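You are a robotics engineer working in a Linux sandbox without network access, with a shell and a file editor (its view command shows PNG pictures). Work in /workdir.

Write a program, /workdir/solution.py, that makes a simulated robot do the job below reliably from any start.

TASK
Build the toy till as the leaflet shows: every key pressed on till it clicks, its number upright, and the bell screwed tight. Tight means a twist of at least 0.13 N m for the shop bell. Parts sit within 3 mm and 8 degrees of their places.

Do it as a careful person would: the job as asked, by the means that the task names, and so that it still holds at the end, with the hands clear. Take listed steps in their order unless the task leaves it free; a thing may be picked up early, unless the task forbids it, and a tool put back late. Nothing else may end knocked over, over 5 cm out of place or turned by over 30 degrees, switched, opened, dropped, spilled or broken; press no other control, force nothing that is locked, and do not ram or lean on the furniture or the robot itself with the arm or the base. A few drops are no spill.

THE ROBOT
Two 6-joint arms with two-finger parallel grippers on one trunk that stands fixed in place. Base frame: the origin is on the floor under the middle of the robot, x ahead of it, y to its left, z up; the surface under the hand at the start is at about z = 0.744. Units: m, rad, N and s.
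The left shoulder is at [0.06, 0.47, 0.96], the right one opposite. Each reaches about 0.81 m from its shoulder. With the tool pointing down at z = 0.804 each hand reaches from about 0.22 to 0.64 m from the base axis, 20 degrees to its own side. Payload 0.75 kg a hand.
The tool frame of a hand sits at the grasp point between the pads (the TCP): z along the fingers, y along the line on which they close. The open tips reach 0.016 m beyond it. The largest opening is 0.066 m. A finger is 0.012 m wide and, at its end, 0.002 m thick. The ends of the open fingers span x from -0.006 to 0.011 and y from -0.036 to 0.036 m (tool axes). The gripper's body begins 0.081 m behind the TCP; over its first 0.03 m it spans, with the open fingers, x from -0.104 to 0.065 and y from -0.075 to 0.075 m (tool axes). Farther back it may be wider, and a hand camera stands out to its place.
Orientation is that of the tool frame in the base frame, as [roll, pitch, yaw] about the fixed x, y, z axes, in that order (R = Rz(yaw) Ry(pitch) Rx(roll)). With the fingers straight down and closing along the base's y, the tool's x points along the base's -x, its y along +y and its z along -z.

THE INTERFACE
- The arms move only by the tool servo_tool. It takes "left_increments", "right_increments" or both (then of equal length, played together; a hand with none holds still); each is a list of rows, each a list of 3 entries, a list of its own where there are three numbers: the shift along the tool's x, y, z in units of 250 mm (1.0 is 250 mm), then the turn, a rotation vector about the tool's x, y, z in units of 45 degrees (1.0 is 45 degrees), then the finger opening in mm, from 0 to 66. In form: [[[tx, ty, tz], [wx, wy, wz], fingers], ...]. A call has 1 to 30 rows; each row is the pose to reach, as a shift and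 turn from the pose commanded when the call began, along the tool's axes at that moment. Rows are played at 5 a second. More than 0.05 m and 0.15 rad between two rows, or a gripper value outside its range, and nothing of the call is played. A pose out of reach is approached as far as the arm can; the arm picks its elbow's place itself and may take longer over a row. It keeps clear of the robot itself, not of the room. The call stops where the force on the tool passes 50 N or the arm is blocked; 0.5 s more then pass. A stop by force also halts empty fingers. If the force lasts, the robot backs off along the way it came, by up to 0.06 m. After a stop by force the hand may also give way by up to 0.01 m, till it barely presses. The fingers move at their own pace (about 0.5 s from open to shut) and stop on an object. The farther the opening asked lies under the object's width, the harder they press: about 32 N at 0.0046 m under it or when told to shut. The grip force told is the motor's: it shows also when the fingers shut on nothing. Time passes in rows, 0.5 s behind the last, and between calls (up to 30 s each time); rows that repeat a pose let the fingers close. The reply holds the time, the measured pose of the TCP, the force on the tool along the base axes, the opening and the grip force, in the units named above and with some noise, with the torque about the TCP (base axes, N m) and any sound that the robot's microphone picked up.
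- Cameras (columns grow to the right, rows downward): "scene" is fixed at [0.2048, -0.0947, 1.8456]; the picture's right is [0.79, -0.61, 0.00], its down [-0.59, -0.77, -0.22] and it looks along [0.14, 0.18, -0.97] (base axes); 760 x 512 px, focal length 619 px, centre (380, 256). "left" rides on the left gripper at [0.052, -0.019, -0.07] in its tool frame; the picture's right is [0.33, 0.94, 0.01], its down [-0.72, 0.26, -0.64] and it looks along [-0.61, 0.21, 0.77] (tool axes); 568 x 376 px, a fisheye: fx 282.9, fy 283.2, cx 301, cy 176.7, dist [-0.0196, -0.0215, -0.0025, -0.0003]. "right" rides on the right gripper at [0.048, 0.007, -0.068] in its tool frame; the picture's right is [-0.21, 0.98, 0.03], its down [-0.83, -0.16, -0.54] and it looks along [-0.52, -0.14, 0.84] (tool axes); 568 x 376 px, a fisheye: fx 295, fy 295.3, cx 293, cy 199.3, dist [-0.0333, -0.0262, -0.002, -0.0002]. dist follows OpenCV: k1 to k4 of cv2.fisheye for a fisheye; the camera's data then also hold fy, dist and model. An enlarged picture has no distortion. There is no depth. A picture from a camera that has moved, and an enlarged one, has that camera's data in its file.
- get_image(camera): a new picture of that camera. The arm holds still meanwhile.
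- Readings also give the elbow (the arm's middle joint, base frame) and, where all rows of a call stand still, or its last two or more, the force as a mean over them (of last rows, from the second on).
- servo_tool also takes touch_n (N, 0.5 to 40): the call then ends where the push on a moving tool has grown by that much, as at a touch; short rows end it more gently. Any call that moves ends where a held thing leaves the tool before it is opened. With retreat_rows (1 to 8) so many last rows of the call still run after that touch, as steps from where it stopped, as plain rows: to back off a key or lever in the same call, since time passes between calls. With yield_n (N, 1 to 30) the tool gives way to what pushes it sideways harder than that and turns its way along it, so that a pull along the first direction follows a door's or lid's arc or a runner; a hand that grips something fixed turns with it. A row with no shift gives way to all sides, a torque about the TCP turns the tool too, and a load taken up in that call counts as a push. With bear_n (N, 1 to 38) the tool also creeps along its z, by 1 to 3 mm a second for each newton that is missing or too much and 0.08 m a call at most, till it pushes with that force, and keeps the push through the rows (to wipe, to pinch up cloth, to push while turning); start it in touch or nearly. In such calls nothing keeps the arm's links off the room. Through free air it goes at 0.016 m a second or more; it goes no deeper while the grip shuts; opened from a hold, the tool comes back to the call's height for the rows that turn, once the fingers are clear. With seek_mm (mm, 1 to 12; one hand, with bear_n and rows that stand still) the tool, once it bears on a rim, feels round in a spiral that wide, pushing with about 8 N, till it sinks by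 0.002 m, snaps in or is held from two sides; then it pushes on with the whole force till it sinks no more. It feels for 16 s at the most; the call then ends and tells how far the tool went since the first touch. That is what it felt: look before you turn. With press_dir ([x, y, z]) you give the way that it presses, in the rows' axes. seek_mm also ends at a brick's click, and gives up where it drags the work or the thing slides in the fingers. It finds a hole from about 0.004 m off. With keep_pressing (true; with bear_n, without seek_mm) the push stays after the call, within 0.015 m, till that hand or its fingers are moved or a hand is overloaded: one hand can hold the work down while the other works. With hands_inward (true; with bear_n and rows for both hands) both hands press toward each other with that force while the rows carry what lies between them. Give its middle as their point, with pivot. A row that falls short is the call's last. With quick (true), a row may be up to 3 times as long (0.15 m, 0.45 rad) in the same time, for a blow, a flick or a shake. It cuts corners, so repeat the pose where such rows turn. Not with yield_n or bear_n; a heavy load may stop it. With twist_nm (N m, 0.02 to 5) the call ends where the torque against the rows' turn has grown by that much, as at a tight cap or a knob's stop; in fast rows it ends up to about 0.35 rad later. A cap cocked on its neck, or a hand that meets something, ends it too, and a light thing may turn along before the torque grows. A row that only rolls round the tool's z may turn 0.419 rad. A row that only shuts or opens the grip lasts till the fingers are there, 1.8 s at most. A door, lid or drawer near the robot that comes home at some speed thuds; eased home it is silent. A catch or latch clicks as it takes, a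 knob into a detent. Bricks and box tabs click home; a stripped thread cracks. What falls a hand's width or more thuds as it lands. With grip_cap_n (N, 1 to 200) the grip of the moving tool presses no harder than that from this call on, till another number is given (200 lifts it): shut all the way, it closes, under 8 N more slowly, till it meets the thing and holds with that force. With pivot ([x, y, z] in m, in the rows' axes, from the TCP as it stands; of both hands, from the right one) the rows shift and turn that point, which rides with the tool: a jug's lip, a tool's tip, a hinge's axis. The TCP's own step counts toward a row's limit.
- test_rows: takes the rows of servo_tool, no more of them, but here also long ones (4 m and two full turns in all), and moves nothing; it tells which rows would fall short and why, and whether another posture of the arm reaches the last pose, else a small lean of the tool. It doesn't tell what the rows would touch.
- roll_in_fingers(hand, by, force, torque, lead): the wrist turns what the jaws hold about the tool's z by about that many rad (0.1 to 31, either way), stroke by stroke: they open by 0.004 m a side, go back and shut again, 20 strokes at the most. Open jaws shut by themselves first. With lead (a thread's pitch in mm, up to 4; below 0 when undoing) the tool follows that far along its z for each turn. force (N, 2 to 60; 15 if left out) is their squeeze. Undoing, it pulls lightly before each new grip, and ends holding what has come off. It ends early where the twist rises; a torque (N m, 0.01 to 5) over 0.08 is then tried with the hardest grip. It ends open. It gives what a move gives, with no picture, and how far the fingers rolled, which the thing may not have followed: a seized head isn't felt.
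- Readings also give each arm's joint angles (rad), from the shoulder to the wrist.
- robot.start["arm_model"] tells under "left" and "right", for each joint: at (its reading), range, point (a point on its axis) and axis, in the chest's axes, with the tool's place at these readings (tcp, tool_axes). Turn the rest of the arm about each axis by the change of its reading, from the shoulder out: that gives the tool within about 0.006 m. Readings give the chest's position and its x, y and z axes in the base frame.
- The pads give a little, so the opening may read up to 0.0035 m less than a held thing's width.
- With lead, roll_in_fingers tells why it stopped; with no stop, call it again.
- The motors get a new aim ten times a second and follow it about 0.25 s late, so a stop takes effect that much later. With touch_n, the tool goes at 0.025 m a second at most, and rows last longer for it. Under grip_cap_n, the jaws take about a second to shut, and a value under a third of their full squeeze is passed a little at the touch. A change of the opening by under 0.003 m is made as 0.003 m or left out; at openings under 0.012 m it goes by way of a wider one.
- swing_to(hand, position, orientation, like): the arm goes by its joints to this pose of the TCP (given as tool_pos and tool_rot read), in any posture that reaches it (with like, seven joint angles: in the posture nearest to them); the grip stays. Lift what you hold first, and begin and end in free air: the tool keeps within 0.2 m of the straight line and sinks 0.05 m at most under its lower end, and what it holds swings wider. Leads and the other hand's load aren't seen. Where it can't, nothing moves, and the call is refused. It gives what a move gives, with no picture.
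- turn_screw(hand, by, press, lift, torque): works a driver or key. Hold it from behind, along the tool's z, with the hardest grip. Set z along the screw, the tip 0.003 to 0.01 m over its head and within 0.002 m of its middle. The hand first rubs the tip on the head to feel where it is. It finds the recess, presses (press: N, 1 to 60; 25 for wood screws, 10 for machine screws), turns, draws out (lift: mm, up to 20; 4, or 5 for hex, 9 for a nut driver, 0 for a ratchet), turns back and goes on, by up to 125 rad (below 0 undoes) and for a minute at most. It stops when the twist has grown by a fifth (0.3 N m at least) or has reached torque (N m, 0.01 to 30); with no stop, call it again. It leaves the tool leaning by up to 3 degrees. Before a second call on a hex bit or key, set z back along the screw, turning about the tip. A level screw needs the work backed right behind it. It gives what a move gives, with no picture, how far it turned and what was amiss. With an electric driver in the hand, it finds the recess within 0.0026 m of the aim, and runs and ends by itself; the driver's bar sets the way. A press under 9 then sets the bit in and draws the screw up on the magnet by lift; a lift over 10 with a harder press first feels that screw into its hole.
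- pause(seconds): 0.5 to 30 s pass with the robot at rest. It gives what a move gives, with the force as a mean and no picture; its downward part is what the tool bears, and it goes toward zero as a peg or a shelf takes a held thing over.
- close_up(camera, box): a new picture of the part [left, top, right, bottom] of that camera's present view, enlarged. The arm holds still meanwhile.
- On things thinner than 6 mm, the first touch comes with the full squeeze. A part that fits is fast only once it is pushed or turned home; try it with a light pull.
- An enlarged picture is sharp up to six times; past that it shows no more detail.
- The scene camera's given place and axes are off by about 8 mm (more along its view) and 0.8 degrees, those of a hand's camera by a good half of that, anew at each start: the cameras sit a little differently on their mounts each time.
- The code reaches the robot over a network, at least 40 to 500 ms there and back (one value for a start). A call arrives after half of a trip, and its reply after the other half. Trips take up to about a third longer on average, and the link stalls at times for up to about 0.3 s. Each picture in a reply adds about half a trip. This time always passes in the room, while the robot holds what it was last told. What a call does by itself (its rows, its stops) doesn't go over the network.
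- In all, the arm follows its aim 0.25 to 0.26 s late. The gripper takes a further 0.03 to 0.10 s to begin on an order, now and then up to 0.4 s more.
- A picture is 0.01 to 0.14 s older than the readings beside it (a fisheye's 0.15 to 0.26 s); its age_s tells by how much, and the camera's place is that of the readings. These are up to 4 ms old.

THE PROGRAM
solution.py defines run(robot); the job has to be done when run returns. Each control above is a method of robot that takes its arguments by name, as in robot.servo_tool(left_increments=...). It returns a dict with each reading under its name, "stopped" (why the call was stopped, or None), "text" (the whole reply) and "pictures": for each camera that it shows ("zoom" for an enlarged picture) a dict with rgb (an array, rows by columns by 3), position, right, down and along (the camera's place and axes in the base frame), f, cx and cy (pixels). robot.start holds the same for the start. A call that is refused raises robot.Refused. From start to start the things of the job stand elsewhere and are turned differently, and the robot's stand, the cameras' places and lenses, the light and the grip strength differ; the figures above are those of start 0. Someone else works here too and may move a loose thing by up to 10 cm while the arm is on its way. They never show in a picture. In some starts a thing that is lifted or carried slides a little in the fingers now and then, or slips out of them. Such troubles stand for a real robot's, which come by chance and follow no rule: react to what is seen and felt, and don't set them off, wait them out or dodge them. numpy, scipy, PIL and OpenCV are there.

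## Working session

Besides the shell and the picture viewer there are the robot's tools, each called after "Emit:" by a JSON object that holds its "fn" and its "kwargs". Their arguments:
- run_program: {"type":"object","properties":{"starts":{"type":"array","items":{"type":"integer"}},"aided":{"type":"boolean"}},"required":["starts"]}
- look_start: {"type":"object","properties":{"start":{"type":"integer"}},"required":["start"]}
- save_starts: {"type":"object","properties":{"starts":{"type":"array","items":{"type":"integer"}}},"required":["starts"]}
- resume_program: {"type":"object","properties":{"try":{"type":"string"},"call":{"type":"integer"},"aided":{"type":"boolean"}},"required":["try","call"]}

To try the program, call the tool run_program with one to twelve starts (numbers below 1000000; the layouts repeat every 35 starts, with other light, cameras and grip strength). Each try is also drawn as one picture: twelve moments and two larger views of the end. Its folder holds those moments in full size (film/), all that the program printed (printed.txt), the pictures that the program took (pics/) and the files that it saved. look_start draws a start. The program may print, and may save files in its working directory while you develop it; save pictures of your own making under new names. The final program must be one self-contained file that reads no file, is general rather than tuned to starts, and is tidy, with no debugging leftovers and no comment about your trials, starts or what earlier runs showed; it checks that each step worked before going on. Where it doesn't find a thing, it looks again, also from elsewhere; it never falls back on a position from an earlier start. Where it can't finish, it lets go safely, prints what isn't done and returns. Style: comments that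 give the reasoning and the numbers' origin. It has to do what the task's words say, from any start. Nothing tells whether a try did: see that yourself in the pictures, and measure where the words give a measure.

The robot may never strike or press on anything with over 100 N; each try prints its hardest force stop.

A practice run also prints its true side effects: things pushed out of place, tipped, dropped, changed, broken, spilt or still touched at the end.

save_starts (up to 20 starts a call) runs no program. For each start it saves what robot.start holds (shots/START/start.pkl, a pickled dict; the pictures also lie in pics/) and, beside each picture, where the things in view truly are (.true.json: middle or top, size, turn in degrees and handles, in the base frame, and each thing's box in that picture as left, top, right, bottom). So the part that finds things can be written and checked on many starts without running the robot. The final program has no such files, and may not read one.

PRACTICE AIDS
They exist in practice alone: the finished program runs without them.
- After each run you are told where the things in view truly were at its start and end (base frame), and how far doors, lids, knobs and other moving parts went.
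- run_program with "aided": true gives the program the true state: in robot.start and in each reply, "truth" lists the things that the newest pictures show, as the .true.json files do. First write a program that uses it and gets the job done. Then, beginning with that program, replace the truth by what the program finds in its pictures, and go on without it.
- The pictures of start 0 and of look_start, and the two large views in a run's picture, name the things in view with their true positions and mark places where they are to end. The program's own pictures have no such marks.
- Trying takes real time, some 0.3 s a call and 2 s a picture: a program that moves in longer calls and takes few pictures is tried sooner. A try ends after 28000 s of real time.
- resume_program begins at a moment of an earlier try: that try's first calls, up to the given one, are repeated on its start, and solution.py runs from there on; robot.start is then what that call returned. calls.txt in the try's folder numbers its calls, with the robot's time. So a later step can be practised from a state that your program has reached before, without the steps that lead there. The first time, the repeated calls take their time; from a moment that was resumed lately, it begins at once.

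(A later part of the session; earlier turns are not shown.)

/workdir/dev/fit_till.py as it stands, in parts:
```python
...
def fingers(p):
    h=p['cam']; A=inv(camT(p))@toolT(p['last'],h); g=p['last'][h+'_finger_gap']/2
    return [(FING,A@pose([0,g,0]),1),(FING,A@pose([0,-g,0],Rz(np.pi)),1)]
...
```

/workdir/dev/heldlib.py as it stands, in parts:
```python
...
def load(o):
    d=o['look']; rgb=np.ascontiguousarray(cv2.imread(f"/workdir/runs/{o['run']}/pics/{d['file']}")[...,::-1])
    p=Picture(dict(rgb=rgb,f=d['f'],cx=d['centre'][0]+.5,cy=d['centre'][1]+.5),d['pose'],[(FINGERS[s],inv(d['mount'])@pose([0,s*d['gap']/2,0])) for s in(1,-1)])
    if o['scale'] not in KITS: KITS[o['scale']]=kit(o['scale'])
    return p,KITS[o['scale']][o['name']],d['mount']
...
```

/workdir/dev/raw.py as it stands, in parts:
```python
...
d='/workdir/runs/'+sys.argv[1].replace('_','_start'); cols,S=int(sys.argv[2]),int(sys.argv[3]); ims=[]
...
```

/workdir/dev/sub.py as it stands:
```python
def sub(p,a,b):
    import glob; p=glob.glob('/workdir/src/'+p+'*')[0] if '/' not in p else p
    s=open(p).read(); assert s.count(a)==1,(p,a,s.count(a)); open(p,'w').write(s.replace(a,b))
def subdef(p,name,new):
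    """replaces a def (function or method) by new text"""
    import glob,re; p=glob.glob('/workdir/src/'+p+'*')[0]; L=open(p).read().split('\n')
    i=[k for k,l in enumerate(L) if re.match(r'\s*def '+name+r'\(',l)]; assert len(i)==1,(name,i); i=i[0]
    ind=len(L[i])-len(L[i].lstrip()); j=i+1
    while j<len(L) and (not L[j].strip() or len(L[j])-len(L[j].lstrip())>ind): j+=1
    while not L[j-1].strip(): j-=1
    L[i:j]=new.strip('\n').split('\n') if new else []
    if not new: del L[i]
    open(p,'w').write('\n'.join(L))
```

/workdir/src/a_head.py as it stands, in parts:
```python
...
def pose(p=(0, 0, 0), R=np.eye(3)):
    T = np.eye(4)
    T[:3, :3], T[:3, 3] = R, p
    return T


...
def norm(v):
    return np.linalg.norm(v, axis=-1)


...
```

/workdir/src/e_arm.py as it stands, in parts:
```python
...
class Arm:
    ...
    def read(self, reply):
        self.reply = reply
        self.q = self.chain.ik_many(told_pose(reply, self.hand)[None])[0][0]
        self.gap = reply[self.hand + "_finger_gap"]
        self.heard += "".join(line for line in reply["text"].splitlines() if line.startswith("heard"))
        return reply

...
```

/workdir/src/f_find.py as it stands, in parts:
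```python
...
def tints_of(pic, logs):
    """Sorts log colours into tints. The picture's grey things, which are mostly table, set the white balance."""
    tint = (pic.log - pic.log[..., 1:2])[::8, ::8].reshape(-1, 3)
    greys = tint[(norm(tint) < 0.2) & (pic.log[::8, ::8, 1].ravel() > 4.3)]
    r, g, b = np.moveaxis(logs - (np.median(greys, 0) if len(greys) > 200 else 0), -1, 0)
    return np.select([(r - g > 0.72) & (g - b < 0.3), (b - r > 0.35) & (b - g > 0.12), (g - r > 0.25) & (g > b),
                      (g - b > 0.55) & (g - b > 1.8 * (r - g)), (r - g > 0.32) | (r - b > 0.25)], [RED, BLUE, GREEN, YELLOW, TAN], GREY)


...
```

View /tmp/b.png

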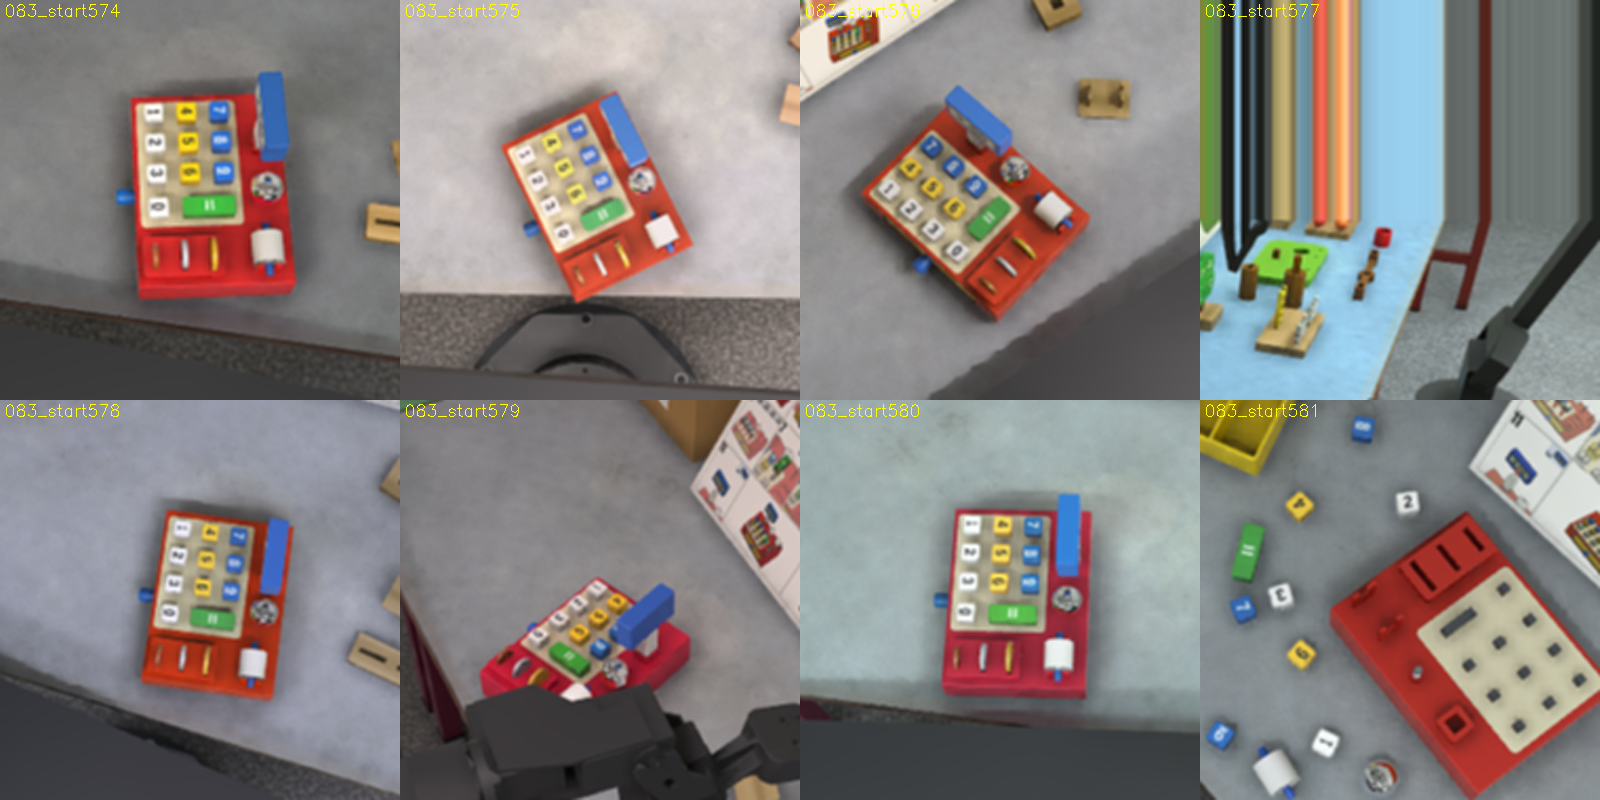

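```bash
cd /workdir && cat > /tmp/r1.py <<'EOF'
import json,glob,numpy as np,cv2
P=np.array([0.404,-0.209,0.745]); out=[]
for f in sorted(glob.glob('/workdir/runs/083_start581/pics/*_zoom.json'),key=lambda f:int(f.split('/')[-1].split('_')[0])):
    j=json.load(open(f)); d=P-j['position']; z=d@j['along']; u=j['f']*(d@j['right'])/z/j['cx']; v=j['f']*(d@j['down'])/z/j['cy']
    if z>0 and abs(u)<.8 and abs(v)<.8: out.append((int(f.split('/')[-1].split('_')[0]),round(j['cx']/j['f']*z,2)))
print(len(out),out)
EOF
python3 /tmp/r1.py; cat dev/raw.py; sed -n 1,136p src/b_parts.py | grep -n -i "rack" ; grep -n -i "rack" src/b_models.py src/a_head.py src/c_vision.py
```

```text
98 [(5, np.float64(0.5)), (7, np.float64(0.39)), (8, np.float64(0.41)), (11, np.float64(0.35)), (12, np.float64(0.3)), (36, np.float64(0.33)), (40, np.float64(0.44)), (68, np.float64(0.5)), (70, np.float64(0.38)), (71, np.float64(0.41)), (74, np.float64(0.34)), (75, np.float64(0.3)), (100, np.float64(0.33)), (104, np.float64(0.44)), (213, np.float64(0.32)), (215, np.float64(0.26)), (216, np.float64(0.46)), (220, np.float64(0.38)), (222, np.float64(0.26)), (228, np.float64(0.42)), (266, np.float64(0.22)), (270, np.float64(0.27)), (274, np.float64(0.22)), (275, np.float64(0.32)), (276, np.float64(0.17)), (280, np.float64(0.24)), (282, np.float64(0.23)), (283, np.float64(0.26)), (285, np.float64(0.24)), (290, np.float64(0.36)), (293, np.float64(0.19)), (295, np.float64(0.22)), (296, np.float64(0.2)), (396, np.float64(0.25)), (400, np.float64(0.3)), (406, np.float64(0.19)), (407, np.float64(0.21)), (431, np.float64(0.22)), (437, np.float64(0.32)), (440, np.float64(0.21)), (441, np.float64(0.26)), (442, np.float64(-0.12)), (450, np.float64(0.2)), (455, np.float64(0.19)), (472, np.float64(0.27)), (482, np.float64(0.33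)), (489, np.float64(0.27)), (492, np.float64(0.31)), (502, np.float64(0.37)), (506, np.float64(0.06)), (507, np.float64(0.33)), (535, np.float64(0.43)), (641, np.float64(0.34)), (645, np.float64(0.49)), (662, np.float64(0.22)), (669, np.float64(0.18)), (677, np.float64(0.28)), (679, np.float64(0.08)), (680, np.float64(0.08)), (681, np.float64(0.38)), (683, np.float64(0.22)), (714, np.float64(0.47)), (715, np.float64(0.37)), (716, np.float64(0.36)), (717, np.float64(0.36)), (735, np.float64(0.25)), (745, np.float64(0.3)), (748, np.float64(0.18)), (760, np.float64(0.18)), (761, np.float64(0.2)), (762, np.float64(0.2)), (763, np.float64(0.2)), (880, np.float64(0.43)), (907, np.float64(0.36)), (909, np.float64(0.07)), (910, np.float64(0.33)), (911, np.float64(0.28)), (913, np.float64(0.33)), (925, np.float64(0.28)), (927, np.float64(0.34)), (928, np.float64(0.37)), (930, np.float64(0.2)), (936, np.float64(0.27)), (937, np.float64(0.32)), (942, np.float64(0.19)), (973, np.float64(0.46)), (974, np.float64(0.33)), (975, np.float64(0.33)), (976, np.float64(0.32)), (977, np.float64(0.33)), (987, np.float64(0.22)), (997, np.float64(0.28)), (998, np.float64(0.31)), (999, np.float64(0.37)), (1000, np.float64(0.37)), (1001, np.float64(0.37)), (1010, np.float64(0.23)), (1029, np.float64(0.35))]
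# usage: raw.py 051_223 cols size n... -> /tmp/a.png
import sys,glob,cv2,numpy as np,json,os
d='/workdir/runs/'+sys.argv[1].replace('_','_start'); cols,S=int(sys.argv[2]),int(sys.argv[3]); ims=[]
for a in sys.argv[4:]:
    for n in range(int(a.split('-')[0]),int(a.split('-')[-1])+1):
        f=f'{d}/pics/{n:03d}_zoom.png'
        if not os.path.exists(f): continue
        im=cv2.imread(f)[::-1,::-1]; j=json.load(open(f[:-3]+'json')); s=S/max(im.shape[:2]); im=cv2.resize(im,None,fx=s,fy=s,interpolation=cv2.INTER_AREA)
        c=np.zeros((S,S,3),np.uint8); c[:im.shape[0],:im.shape[1]]=im
        cv2.putText(c,f"{n} "+' '.join('%.2f'%v for v in j['position']),(3,14),0,0.45,(0,255,255),1); ims.append(c)
while len(ims)%cols: ims.append(ims[0]*0)
cv2.imwrite('/tmp/a.png',np.vstack([np.hstack(ims[i:i+cols]) for i in range(0,len(ims),cols)]))
72:        """pose: where it is; score: how good that sighting was; on: the rack or the till, if it rides on one."""
83:    """The till, the rack in which the coins come, and then the pieces in the leaflet's order."""
88:             Part("rack", "wood", scale, [block("wood", 151.3, 41.4, 0, 13, 3, bevel=0.5)], (0, 0, 0), [], [(level, 180)])]
```

```bash
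cd /workdir && python3 dev/raw.py 083_581 6 260 213-230 506 679 680 909 276 293; grep -c . runs/083_start581/calls.txt; ls runs/083_start581/pics | wc -l; cat runs/083_start581/pics/506_zoom.json | head -c 900
```

```text
1006
1454
{"position": [0.3066, 0.1369, 1.0312], "right": [0.8957, 0.4314, -0.1071], "down": [0.4207, -0.7451, 0.5175], "along": [0.1434, -0.5087, -0.849], "f": 1679.4, "cx": 225.4, "cy": 1379.4, "age_s": 0.206}
```

View /tmp/a.png

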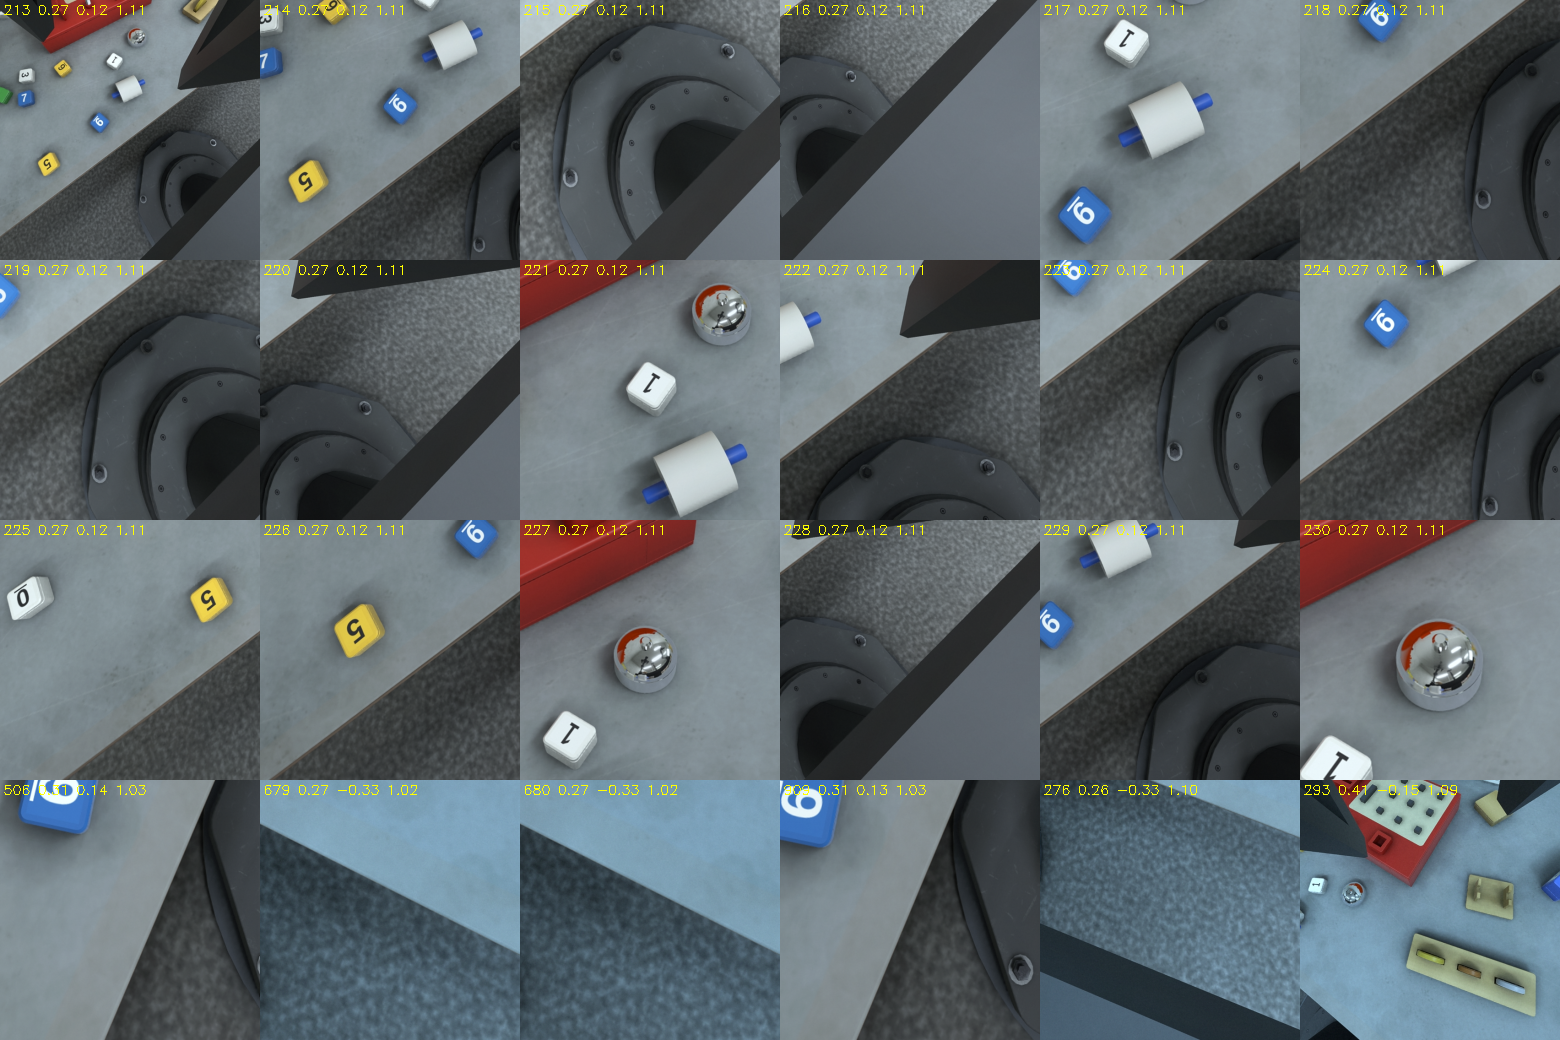

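```bash
cd /workdir && cat src/c_vision.py; grep -n "Picture(" src/*.py; grep -n "def look" -A22 src/e_arm.py; sed -n 1,40p src/e_arm.py
```

```text
# ---------------------------------------------------------------- fitting shapes to pictures

class Picture:
    """An enlarged (so undistorted) picture, with the best estimate of its camera's pose."""

    def __init__(self, data, camera_pose, fingers=()):
        self.rgb, self.pose, self.fingers = data["rgb"], camera_pose, list(fingers)
        self.f, self.centre = data["f"], np.array([data["cx"], data["cy"]]) - 0.5
        self.size = np.array(self.rgb.shape[1::-1])
        # In logarithms, light and colour cast drop out of the step across an edge.
        self.log = np.log(cv2.GaussianBlur(self.rgb.astype(np.float32), (0, 0), 0.7) + 12)
        self.blurs = {}

    def blurred(self, sigma):
        if sigma not in self.blurs:
            self.blurs[sigma] = cv2.GaussianBlur(self.log, (0, 0), sigma)
        return self.blurs[sigma]

    def forget(self):
        """Drops the image and keeps its geometry."""
        self.rgb = self.log = self.blurs = None

    def pixels(self, points):
        """Pixels of points given in the camera's frame."""
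        return points[..., :2] / np.maximum(points[..., 2:], MM) * self.f + self.centre

    def rays(self, pixels):
        flat = (pixels - self.centre) / self.f
        return np.concatenate([flat, np.ones_like(flat[..., :1])], -1)

    def inside(self, pixels, margin=0):
        return np.all((pixels >= margin) & (pixels <= self.size - 1 - margin), -1)


def sample(image, pixels):
    flat = pixels.reshape(pixels.shape[0], -1, 2).astype(np.float32)
    out = cv2.remap(image, flat, None, cv2.INTER_LINEAR, borderMode=cv2.BORDER_REPLICATE)
    return out.reshape(pixels.shape[:-1] + image.shape[2:])


def first_hits(rays, bodies):
    """Depth and number of the first solid on each camera ray; bodies are (solids, pose)."""
    depth, which, count = np.full(len(rays), np.inf), np.full(len(rays), -1), 0
    for solids, T in bodies:
        origin, ways = inv(T)[:3, 3], rays @ T[:3, :3]
        along = unit(ways)
        for solid in solids:
            to = solid.middle - origin
            near = np.flatnonzero(to @ to - (along @ to) ** 2 < solid.radius ** 2)
            if len(near):
                rate = ways[near] @ solid.planes[:, :3].T + 1e-15
                t = -(solid.planes[:, :3] @ origin + solid.planes[:, 3]) / rate
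                enter, leave = np.where(rate < 0, t, 0).max(1), np.where(rate > 0, t, np.inf).min(1)
                hit = (enter < leave) & (enter < depth[near])
                depth[near[hit]], which[near[hit]] = enter[hit], count
            count += 1
    return depth, which


def before_camera(points, T):
    """The corners of a convex solid at pose T, cut off 1 cm before the camera."""
    depth = apply(T, points)[:, 2] - 0.01
    front, back = depth > 0, depth <= 0
    share = depth[front, None] / (depth[front, None] - depth[back])
    cuts = points[front, None] + share[..., None] * (points[back] - points[front, None])
    return np.vstack([points[front], cuts.reshape(-1, 3)])


def outline(pic, body, others, spacing):
    """Points on the visible outlines of a body's solids: model points, picture normals, owners."""
    solids, T = body
    points, normals, owners = [np.zeros((0, 3))], [np.zeros((0, 2))], [np.zeros(0, int)]
    for k, solid in enumerate(solids):
        model = before_camera(solid.points, T)
        if solid.look is None or len(model) < 4:
            continue
        corners = apply(T, model)
        px = pic.pixels(corners)
        a = cv2.convexHull(px.astype(np.float32), returnPoints=False)[:, 0]
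        b = np.roll(a, -1)
        length = norm(px[b] - px[a]) + 1e-9
        ends = np.cumsum(length)
        at = np.arange(spacing / 2, min(ends[-1], 4000 * spacing), spacing)
        side = np.searchsorted(ends, at)
        a, b, share = a[side], b[side], 1 - (ends[side] - at) / length[side]
        share = share * corners[a, 2] / (share * corners[a, 2] + (1 - share) * corners[b, 2])
        points.append(model[a] + share[:, None] * (model[b] - model[a]))
        normals.append((px[b] - px[a])[:, ::-1] * [1, -1] / length[side, None])
        owners.append(np.full(len(at), k))
    points, normals, owners = np.vstack(points), np.vstack(normals), np.concatenate(owners)
    keep = pic.inside(pic.pixels(apply(T, points)), 4)
    points, normals, owners = points[keep], normals[keep], owners[keep]
    seen = apply(T, points)
    px, n = pic.pixels(seen), len(points)
    bodies = [body] + list(others)
    depth, which = first_hits(pic.rays(np.vstack([px - 1.5 * normals, px + 3 * normals])), bodies)
    looks = np.array([s.look or "" for b in bodies for s in b[0]] + ["behind"])
    # An edge counts where its own colour lies inside, and outside another one that is no nearer.
    keep = (looks[which[:n]] == looks[owners]) & (looks[which[n:]] != looks[owners])
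    keep &= depth[n:] > seen[:, 2] * (1 - 12 / pic.f) - MM
    keep &= np.array([s.edges for s in solids])[owners]
    return points[keep], normals[keep], owners[keep]


def edge_strength(step, weights):
    """How well colour steps (inside less outside) suit each point's look; 1 is a clear edge."""
    shape = (len(weights),) + (1,) * (step.ndim - 2)
    signed = np.sum(step * weights[:, :3].reshape(*shape, 3), -1)
    return signed + weights[:, 3].reshape(shape) * norm(step)


def best_shift(pic, px, normals, weights, reach):
    """The shift of the whole outline, up to reach pixels, that puts it on the clearest edges."""
    some = slice(None, None, max(1, len(px) // 160))
    px, normals, weights = px[some], normals[some], weights[some]
    grain = max(reach / 14, 1.5)
    log = pic.blurred(0.75 * 1.5 ** round(np.log(grain / 1.5) / np.log(1.5)))
    line = np.arange(-round(reach / grain), round(reach / grain) + 1) * grain
    shifts = np.stack(np.meshgrid(line, line), -1).reshape(-1, 2)
    at, side = px[:, None] + shifts, grain * normals[:, None]
    strength = edge_strength(sample(log, at - side) - sample(log, at + side), weights)
    score = np.mean(np.clip(strength, -0.5, 1.5) * pic.inside(at), 0)
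    score *= 1 - 0.15 * (norm(shifts) / reach) ** 2
    return shifts[score.argmax()], grain, score.max()


def edge_peaks(pic, px, normals, weights, reach):
    """Offsets and strengths of the edges met along each normal, within reach pixels."""
    line = np.arange(-reach - 3, reach + 4)
    at = px[:, None] + line[:, None] * normals[:, None]
    along = normals[:, None, ::-1] * [-1, 1]
    profile = sum(sample(pic.log, at + k * along) for k in (-1.5, 0, 1.5)) / 3
    step = (profile[:, :-4] + profile[:, 1:-3] - profile[:, 3:-1] - profile[:, 4:]) / 2
    strength = edge_strength(step, weights)
    a, b, c = strength[:, :-2], strength[:, 1:-1], strength[:, 2:]
    peak = (b >= a) & (b > c) & (b > 0.35) & pic.inside(at[:, 3:-3], 2)
    offsets = line[3:-3] + np.clip(0.5 * (a - c) / np.minimum(a - 2 * b + c, -1e-9), -0.5, 0.5)
    return offsets, np.where(peak, np.minimum(b, 1.5), 0)


class Fit:
    """A shape's pose in the camera's frame, the share of its outline found, and how sure the pose is."""

    def __init__(self, T, share=0.0, information=np.zeros((6, 6))):
        self.T, self.share, self.information = T, share, information


def belief(spread, axes=np.eye(3)):
    """A prior from standard deviations of shift and turn in a frame in which the shape has these axes."""
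    both = np.kron(np.eye(2), axes[:3, :3])
    return both.T @ np.diag(1 / np.square(spread)) @ both


def fit_shape(pic, solids, guess, prior, reach, others=(), slack=0.25 * MM):
    """Moves the guessed pose till the shape's outlines lie on the picture's edges.

    prior: how sure the guess is (inverse covariance of shift and turn in the shape's axes);
    reach: how far off the guess may be, across the view; others: bodies that may hide it.
    """
    T = guess
    spacing = np.clip(len(outline(pic, (solids, T), others, 6)[0]) / 6, 2, 6)          # in pixels; closer on a small outline
    points, normals, owners = outline(pic, (solids, T), others, spacing)
    if len(points) < 12:
        return Fit(guess)
    looks = np.array([LOOKS.get(s.look, (0, 0, 0, 0)) for s in solids])
    seen = apply(T, points)
    per_m = pic.f / np.median(seen[:, 2])
    fine = max(slack * per_m, 0.7)
    shift, grain, _ = best_shift(pic, pic.pixels(seen), normals, looks[owners], reach * per_m)
    T = shifted(T, np.r_[shift / per_m, 0])
    wide = max(2.5 * grain, 4 * fine)
    for widths in ([wide, wide, wide * 0.7], np.geomspace(wide * 0.6, 1.5 * fine, 4), [1.5 * fine, fine, fine]):
        points, normals, owners = outline(pic, (solids, T), others, spacing)
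        if len(points) < 12:
            return Fit(guess)
        start = pic.pixels(apply(T, points))
        offsets, strengths = edge_peaks(pic, start, normals, looks[owners], int(2.5 * widths[0]) + 1)
        rows = np.arange(len(points))
        for width in widths:
            seen = apply(T, points)
            misses = offsets - np.sum((pic.pixels(seen) - start) * normals, 1)[:, None]
            merit = strengths * np.exp(-0.5 * (misses / (1.5 * width)) ** 2)
            best = merit.argmax(1)
            miss, weight = misses[rows, best], np.minimum(merit[rows, best], 1)
            slope = np.c_[normals, -np.sum(normals * seen[:, :2], 1) / seen[:, 2]] * pic.f / seen[:, 2:]
            slope = slope @ T[:3, :3]
            J = np.c_[slope, np.cross(points, slope)]
            # Neighbouring points err alike, so about four of them count as one reading.
            Jw = J * (weight / (4 * width * fine))[:, None]
            information = Jw.T @ J
            T = nudge(T, np.linalg.solve(information + prior, Jw.T @ miss + prior @ step_to(T, guess)))
    good = (strengths[rows, best] > 0) & (np.abs(miss) < 2 * fine)
    return Fit(T, good.mean(), information)
src/e_arm.py:209:        return Picture(data, self.tool @ self.chain.mount, self.fingers())
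198:    def look(self, points):
199-        """An enlarged picture that holds these points of the room, as far as the camera sees them."""
200-        lens, size = self.chain.lens, np.array(self.chain.frame_size)
201-        seen = apply(inv(self.tool @ self.chain.mount), points)
202-        angle = np.minimum(np.arctan2(norm(seen[:, :2]), seen[:, 2]), 52 * DEG)
203-        bent = angle * (1 + angle[:, None] ** [2, 4, 6, 8] @ lens["dist"])
204-        px = unit(seen[:, :2] + 1e-9) * bent[:, None] * lens["f"] + [lens["cx"], lens["cy"]]
205-        low, high = np.clip(px.min(0), 0, size - 60), np.clip(px.max(0), 60, size)
206-        box = [int(v) for v in (*low, *np.maximum(high, low + 60))]
207-        data = self.robot.close_up(camera=self.hand, box=box)["pictures"]["zoom"]
208-        self.q = self.chain.ik_many((told_camera(data) @ inv(self.chain.told_mount))[None])[0][0]
209-        return Picture(data, self.tool @ self.chain.mount, self.fingers())
210-
211:    def look_at(self, point, radius):
212-        camera = self.tool @ self.chain.mount
213-        across = np.linalg.svd([point - camera[:3, 3]])[2][1:]
214-        return self.look(point + circle(radius, 0, count=12)[:, :2] @ across)


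# ---------------------------------------------------------------- moving an arm

OPEN = 66 * MM
REST = np.array([0, -0.35, 1.95, 0, 1.35, 0])        # folded up over its own side, clear of the other arm
STIFFNESS = np.array([43, 265, 227, 78, 37, 20])     # of the joints, in N m per rad
DOWN = np.diag([-1.0, 1, -1])        # fingers down, camera on the robot's side


class Arm:
    """Drives one arm in joint space. q is where the motors are; adding the offsets gives the true angles."""

    def __init__(self, robot, hand):
        self.robot, self.hand, self.chain = robot, hand, Chain(robot.start, hand)
        self.heard, self.other = "", None            # the sounds of its calls; the other arm
        self.read(robot.start)
        self.aim, self.aim_known, self.opening = self.q.copy(), False, OPEN
        self.part = self.held = None                 # what it holds, and that part's pose in the tool's frame
        self.span, self.origin = 0.0, None           # the fingers' gap when they took it, and where it lay
        self.load = 0.0                              # the weight borne, in N
        # A joint rests short of its aim by sag * lever + friction * direction + drift (rad); all are learnt on the way.
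        self.habit = np.array([[0, 5, 0], [42, 12, 0], [38, 6.5, 0], [0, 2.7, 0], [0, 2.2, 0], [0, 3.5, 0]]) * 1e-3
        self.doubt = np.array([np.diag([s, f, 0]) for s, f in zip([0, 12, 12, 10, 10, 0], [2, 4, 3, 1.5, 1.5, 2])]) ** 2 * 1e-6

    def read(self, reply):
        self.reply = reply
        self.q = self.chain.ik_many(told_pose(reply, self.hand)[None])[0][0]
        self.gap = reply[self.hand + "_finger_gap"]
        self.heard += "".join(line for line in reply["text"].splitlines() if line.startswith("heard"))
        return reply

    @property
    def angles(self):
        return self.q + self.chain.offsets

    @property
    def tool(self):
        return self.chain.fk(self.angles)
```

```bash
cd /workdir && python3 dev/raw.py 083_581 8 195 1-70; grep -n "LOOKS" -B2 -A8 src/b_models.py | head -50; ls shots | wc -l; ls -d runs/*/pics | wc -l
```

```text
5-# What tells a colour from its surroundings: weights on the step in log red, green and blue
6-# across its outline, and a weight on the step's size for colours that may be lighter or darker.
7:LOOKS = {
8-    "red": (2, -2, 0, 0), "cream": (-2, 2, 0, 0), "dark": (-2.5, 0, 0, 0), "shade": (-2, -2, 0, 0),
9-    "blue": (-2, 0, 2, 0), "yellow": (0, 2, -2, 0), "green": (-2.5, 2.5, 0, 0), "wood": (3, 0, -3, 0),
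10-    "brown": (0, 0, 0, 3), "grey": (0, 0, 0, 7), "chrome": (0, 0, 0, 10),
11-}
12-
13-
14-class Solid:
15-    """A convex piece of a shape, from points in mm. Without a look it only hides or is in the way."""
38
8
```

View /tmp/a.png

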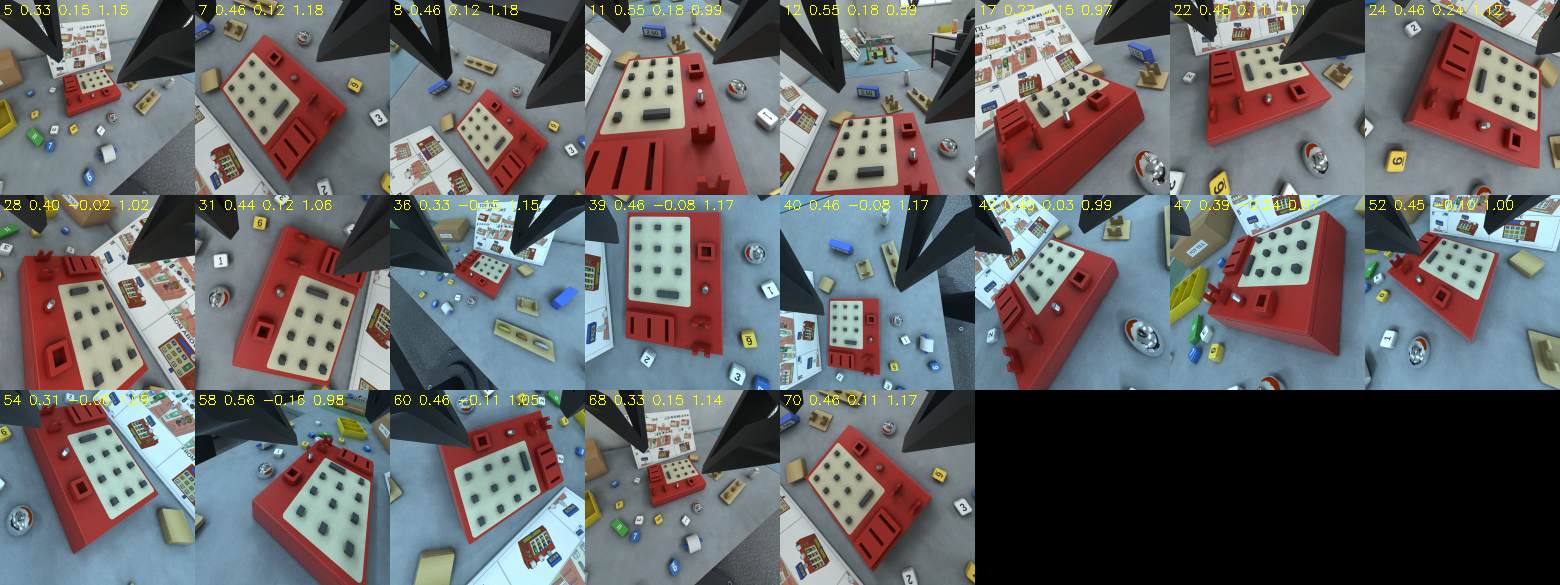

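```bash
cd /workdir && cat > /tmp/r2.py <<'EOF'
import json,glob,numpy as np,cv2
np.set_printoptions(precision=2,suppress=True)
for d in sorted(glob.glob('/workdir/runs/083_*')):
    out={}
    for f in sorted(glob.glob(d+'/pics/*_zoom.json'),key=lambda f:int(f.split('/')[-1].split('_')[0]))[:22]:
        j=json.load(open(f)); p=j['position']
        if abs(p[0]-.33)<.025 and abs(abs(p[1])-.15)<.025 and p[2]>1.12:
            log=np.log(cv2.GaussianBlur(cv2.imread(f[:-4]+'png')[...,::-1].astype(np.float32),(0,0),.7)+12)[::8,::8].reshape(-1,3)
            t=(log-log[:,1:2])[log[:,1]>4.3]
            m=np.median(t,0); g=t[np.linalg.norm(t,axis=1)<.2]
            print(d[-3:],'LR'[p[1]<0],m,'%.2f'%np.linalg.norm(m),'old',np.median(g,0),'%.2f'%(len(g)/len(t)),'new',np.median(t[np.linalg.norm(t-m,axis=1)<.2],0),'light %.2f'%np.median(log[log[:,1]>4.3,1]))
EOF
python3 /tmp/r2.py
```

```text
574 L [ 0.03  0.   -0.03] 0.04 old [ 0.02  0.   -0.02] 0.82 new [ 0.02  0.   -0.02] light 4.77
574 R [-0.01  0.   -0.01] 0.02 old [-0.02  0.   -0.01] 0.86 new [-0.02  0.   -0.01] light 4.72
575 L [ 0.02  0.   -0.  ] 0.02 old [0.02 0.   0.  ] 0.93 new [0.02 0.   0.  ] light 5.15
575 R [0.03 0.   0.  ] 0.03 old [0.03 0.   0.01] 0.89 new [0.03 0.   0.01] light 5.16
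576 L [ 0.05  0.   -0.02] 0.05 old [ 0.04  0.   -0.01] 0.80 new [ 0.04  0.   -0.02] light 4.95
576 R [ 0.02  0.   -0.02] 0.02 old [ 0.01  0.   -0.01] 0.83 new [ 0.01  0.   -0.01] light 5.05
577 L [-0.08  0.   -0.06] 0.09 old [-0.09  0.   -0.05] 0.80 new [-0.09  0.   -0.05] light 5.21
577 R [-0.04  0.   -0.07] 0.08 old [-0.04  0.   -0.06] 0.82 new [-0.04  0.   -0.07] light 5.18
578 L [-0.02  0.    0.07] 0.07 old [-0.02  0.    0.08] 0.83 new [-0.03  0.    0.08] light 5.16
578 R [-0.06  0.    0.09] 0.11 old [-0.06  0.    0.11] 0.88 new [-0.06  0.    0.11] light 5.37
579 L [0.03 0.   0.  ] 0.03 old [0.02 0.   0.  ] 0.90 new [0.02 0.   0.  ] light 5.01
579 R [ 0.02  0.   -0.  ] 0.02 old [ 0.02  0.   -0.  ] 0.91 new [ 0.02  0.   -0.  ] light 4.99
580 L [-0.06  0.   -0.02] 0.06 old [-0.07  0.   -0.02] 0.84 new [-0.07  0.   -0.02] light 5.11
580 R [-0.03  0.   -0.03] 0.04 old [-0.04  0.   -0.02] 0.87 new [-0.04  0.   -0.02] light 5.13
581 L [-0.07  0.    0.02] 0.07 old [-0.07  0.    0.02] 0.91 new [-0.07  0.    0.03] light 5.01
581 R [-0.23  0.    0.12] 0.26 old [-0.14  0.   -0.04] 0.09 new [-0.23  0.    0.12] light 5.09
581 L [-0.07  0.    0.02] 0.08 old [-0.07  0.    0.02] 0.91 new [-0.07  0.    0.03] light 4.96
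```

Emit:
{"fn": "save_starts", "kwargs": {"starts": [700,701,702,703,704,705,706,707,708,709,710,711,712,713,714,715,716,717,718,581]}}

```text
shots/700: start.pkl, pics/000_scene.true.json, pics/000_right.true.json, pics/000_left.true.json
shots/701: start.pkl, pics/000_scene.true.json, pics/000_right.true.json, pics/000_left.true.json
shots/702: start.pkl, pics/000_scene.true.json, pics/000_right.true.json, pics/000_left.true.json
shots/703: start.pkl, pics/000_scene.true.json, pics/000_right.true.json, pics/000_left.true.json
shots/704: start.pkl, pics/000_scene.true.json, pics/000_right.true.json, pics/000_left.true.json
shots/705: start.pkl, pics/000_scene.true.json, pics/000_right.true.json, pics/000_left.true.json
shots/706: start.pkl, pics/000_scene.true.json, pics/000_right.true.json, pics/000_left.true.json
shots/707: start.pkl, pics/000_scene.true.json, pics/000_right.true.json, pics/000_left.true.json
shots/708: start.pkl, pics/000_scene.true.json, pics/000_right.true.json, pics/000_left.true.json
shots/709: start.pkl, pics/000_scene.true.json, pics/000_right.true.json, pics/000_left.true.json
shots/710: start.pkl, pics/000_scene.true.json, pics/000_right.true.json, pics/000_left.true.json
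shots/711: start.pkl, pics/000_scene.true.json, pics/000_right.true.json, pics/000_left.true.json
shots/712: start.pkl, pics/000_scene.true.json, pics/000_right.true.json, pics/000_left.true.json
shots/713: start.pkl, pics/000_scene.true.json, pics/000_right.true.json, pics/000_left.true.json
shots/714: start.pkl, pics/000_scene.true.json, pics/000_right.true.json, pics/000_left.true.json
shots/715: start.pkl, pics/000_scene.true.json, pics/000_right.true.json, pics/000_left.true.json
shots/716: start.pkl, pics/000_scene.true.json, pics/000_right.true.json, pics/000_left.true.json
shots/717: start.pkl, pics/000_scene.true.json, pics/000_right.true.json, pics/000_left.true.json
shots/718: start.pkl, pics/000_scene.true.json, pics/000_right.true.json, pics/000_left.true.json
shots/581: start.pkl, pics/000_scene.true.json, pics/000_right.true.json, pics/000_left.true.json
```

```bash
cd /workdir; cat > dev/casts.py <<'EOF'
import glob,pickle,sys,numpy as np,cv2
np.set_printoptions(precision=2,suppress=True)
rows=[]
for d in sorted(glob.glob('/workdir/shots/*')):
    try: st=pickle.load(open(d+'/start.pkl','rb'))
    except Exception: continue
    for h in ('left','right'):
        rgb=st['pictures'][h]['rgb'].astype(np.float32)[60:-60,130:-130]
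        L=np.log(cv2.GaussianBlur(rgb,(0,0),.7)+12); log=L[::4,::4].reshape(-1,3); t=(log-log[:,1:2]); ok=log[:,1]>4.3
        m=np.median(t[ok],0); g=np.log(rgb[...,1]+12); lap=np.abs(g-cv2.GaussianBlur(g,(0,0),1.5))[L[...,1]>4.3]
        rows.append((d.split('/')[-1]+h[0],m,np.linalg.norm(m),np.median(log[ok,1]),np.median(lap),np.percentile(lap,99.5),(rgb.max(2)>250).mean()))
print(len(rows))
for name,key in (('cast',lambda r:-r[2]),('warm',lambda r:r[1][2]-r[1][0]),('magenta',lambda r:-r[1][2]-r[1][0]),('green',lambda r:r[1][2]+r[1][0]),('dark',lambda r:r[3]),('bright',lambda r:-r[3]),('grain',lambda r:-r[4])):
    print(name,*['%s %s L%.2f n%.3f;'%(r[0],r[1][::2],r[3],r[4]) for r in sorted(rows,key=key)[:5]])
EOF
python3 dev/casts.py; grep -n "\.log\b\|\.blurred" src/*.py | grep -v "^src/c_vision" | cut -c1-170; sed -n 39,50p src/g_cell.py
```

```text
116
cast 581r [-0.24  0.02] L5.21 n0.011; 20r [ 0.12 -0.1 ] L4.92 n0.011; 33l [ 0.11 -0.09] L4.93 n0.008; 20l [ 0.12 -0.07] L4.90 n0.009; 8r [ 0.01 -0.14] L5.13 n0.007;
warm 20r [ 0.12 -0.1 ] L4.92 n0.011; 33l [ 0.11 -0.09] L4.93 n0.008; 20l [ 0.12 -0.07] L4.90 n0.009; 718l [ 0.09 -0.1 ] L4.97 n0.012; 713l [ 0.1  -0.08] L4.97 n0.007;
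magenta 715r [0.04 0.1 ] L4.91 n0.007; 10l [0.09 0.02] L5.03 n0.011; 33r [0.1 0. ] L4.98 n0.008; 714r [0.09 0.01] L5.06 n0.009; 712l [0.07 0.04] L5.14 n0.012;
green 581r [-0.24  0.02] L5.21 n0.011; 2r [-0.09 -0.1 ] L4.96 n0.011; 543l [-0.09 -0.06] L4.94 n0.006; 703r [-0.03 -0.12] L5.12 n0.011; 9r [-0.07 -0.07] L5.15 n0.010;
dark 711r [-0.01 -0.02] L4.81 n0.009; 711l [ 0.03 -0.07] L4.81 n0.011; 28l [0.06 0.01] L4.81 n0.011; 14l [-0.01 -0.05] L4.82 n0.013; 558l [-0.05  0.05] L4.82 n0.015;
bright 15r [ 0.   -0.01] L5.52 n0.009; 15l [0.02 0.07] L5.35 n0.007; 706r [-0.04 -0.  ] L5.34 n0.010; 6l [-0.05 -0.  ] L5.30 n0.007; 16r [-0.04 -0.01] L5.28 n0.008;
grain 19l [-0.03  0.  ] L5.10 n0.017; 714l [ 0.05 -0.02] L5.02 n0.016; 712r [-0.01  0.01] L5.07 n0.015; 13r [ 0.   -0.03] L4.92 n0.015; 708l [-0.02  0.07] L5.03 n0.015;
src/f_find.py:22:    best, patches = Fit(None), blobs(pic.log[..., 0] - pic.log[..., 1] > 0.65, 1500)[:2]
src/f_find.py:46:    tint = (pic.log - pic.log[..., 1:2])[::8, ::8].reshape(-1, 3)
src/f_find.py:47:    greys = tint[(norm(tint) < 0.2) & (pic.log[::8, ::8, 1].ravel() > 4.3)]
src/f_find.py:61:        log = pic.blurred(0.7 * self.step)[::self.step, ::self.step]
src/f_find.py:185:    return sample(pic.log, pic.pixels(seen)[None])[0], facing & clear & pic.inside(pic.pixels(seen), 2)
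src/f_find.py:231:    blue = tints_of(pic, sample(pic.blurred(3), pic.pixels(ends)[None])[0]) == BLUE
src/f_find.py:250:    grain = cv2.blur(np.abs(pic.blurred(1.5) - pic.blurred(3))[..., 1], (11, 11))
src/f_find.py:259:    logs = sample(pic.log, pixels)[0]
src/f_find.py:312:            steps[x] = np.median(sample(pic.log, pixels)[0], 0) - np.median(wood[visible], 0)
    def __init__(self, robot):
        self.robot = robot
        self.arms = {hand: Arm(robot, hand) for hand in HANDS}
        self.arms["left"].other, self.arms["right"].other = self.arms["right"], self.arms["left"]
        self.table, self.scale = 0.744, 1.0          # the task's rough height, until measured
        self.parts, self.busy = {}, None
        self.floor = self.clutter = None             # maps: where there is table; how high other things stand
        self.towers = None                           # the same for the carton and the leaflet alone, with a margin
        self.spins = np.array([40, -30, 5]) * DEG    # the wrist's angles for searching; the fingers hide other ground at each

    @property
    def till(self):
```

```bash
cd /workdir && cat > /tmp/e.py <<'EOF'
exec(open('/workdir/dev/sub.py').read())
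sub('c_vision','''class Picture:
    """An enlarged (so undistorted) picture, with the best estimate of its camera's pose."""

    def __init__(self, data, camera_pose, fingers=()):''','''def lit_tints(log):
    """The log colours, less their green, of a sample of the pixels that are lighter than the fingers and the floor."""
    some = log[::8, ::8].reshape(-1, 3)
    return (some - some[:, 1:2])[some[:, 1] >= min(4.3, some[:, 1].max())]


class Picture:
    """An enlarged (so undistorted) picture, with the best estimate of its camera's pose. Given no colour cast, it takes its own."""

    def __init__(self, data, camera_pose, fingers=(), cast=None):''')
sub('c_vision','''        self.log = np.log(cv2.GaussianBlur(self.rgb.astype(np.float32), (0, 0), 0.7) + 12)
        self.blurs = {}
''','''        log = np.log(cv2.GaussianBlur(self.rgb.astype(np.float32), (0, 0), 0.7) + 12)
        self.cast = np.median(lit_tints(log), 0) if cast is None else cast
        self.log, self.blurs = log - self.cast, {}
''')
sub('f_find','''    """Sorts log colours into tints. The picture's grey things, which are mostly table, set the white balance."""
    tint = (pic.log - pic.log[..., 1:2])[::8, ::8].reshape(-1, 3)
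    greys = tint[(norm(tint) < 0.2) & (pic.log[::8, ::8, 1].ravel() > 4.3)]
''','''    """Sorts log colours into tints. The picture's grey things, which are mostly table, trim the white balance."""
    tint = lit_tints(pic.log)
    greys = tint[norm(tint) < 0.2]
''')
sub('e_arm','''        return Picture(data, self.tool @ self.chain.mount, self.fingers())
''','''        pic = Picture(data, self.tool @ self.chain.mount, self.fingers(), self.cast)
        self.cast = pic.cast
        return pic
''')
sub('e_arm','''        self.load = 0.0                              # the weight borne, in N
''','''        self.load = 0.0                              # the weight borne, in N
        self.cast = None                             # its camera's colour cast; the first picture, a wide one of the grey table, tells it
''')
EOF
python3 /tmp/e.py; head -5 runs/083_start578/calls.txt; grep -vn "servo_tool$\|close_up$\|swing_to$" runs/083_start578/calls.txt | head
```

```text
1 1.9 s swing_to
2 3.9 s swing_to
3 5.9 s swing_to
4 6.2 s close_up
5 9.6 s servo_tool
```

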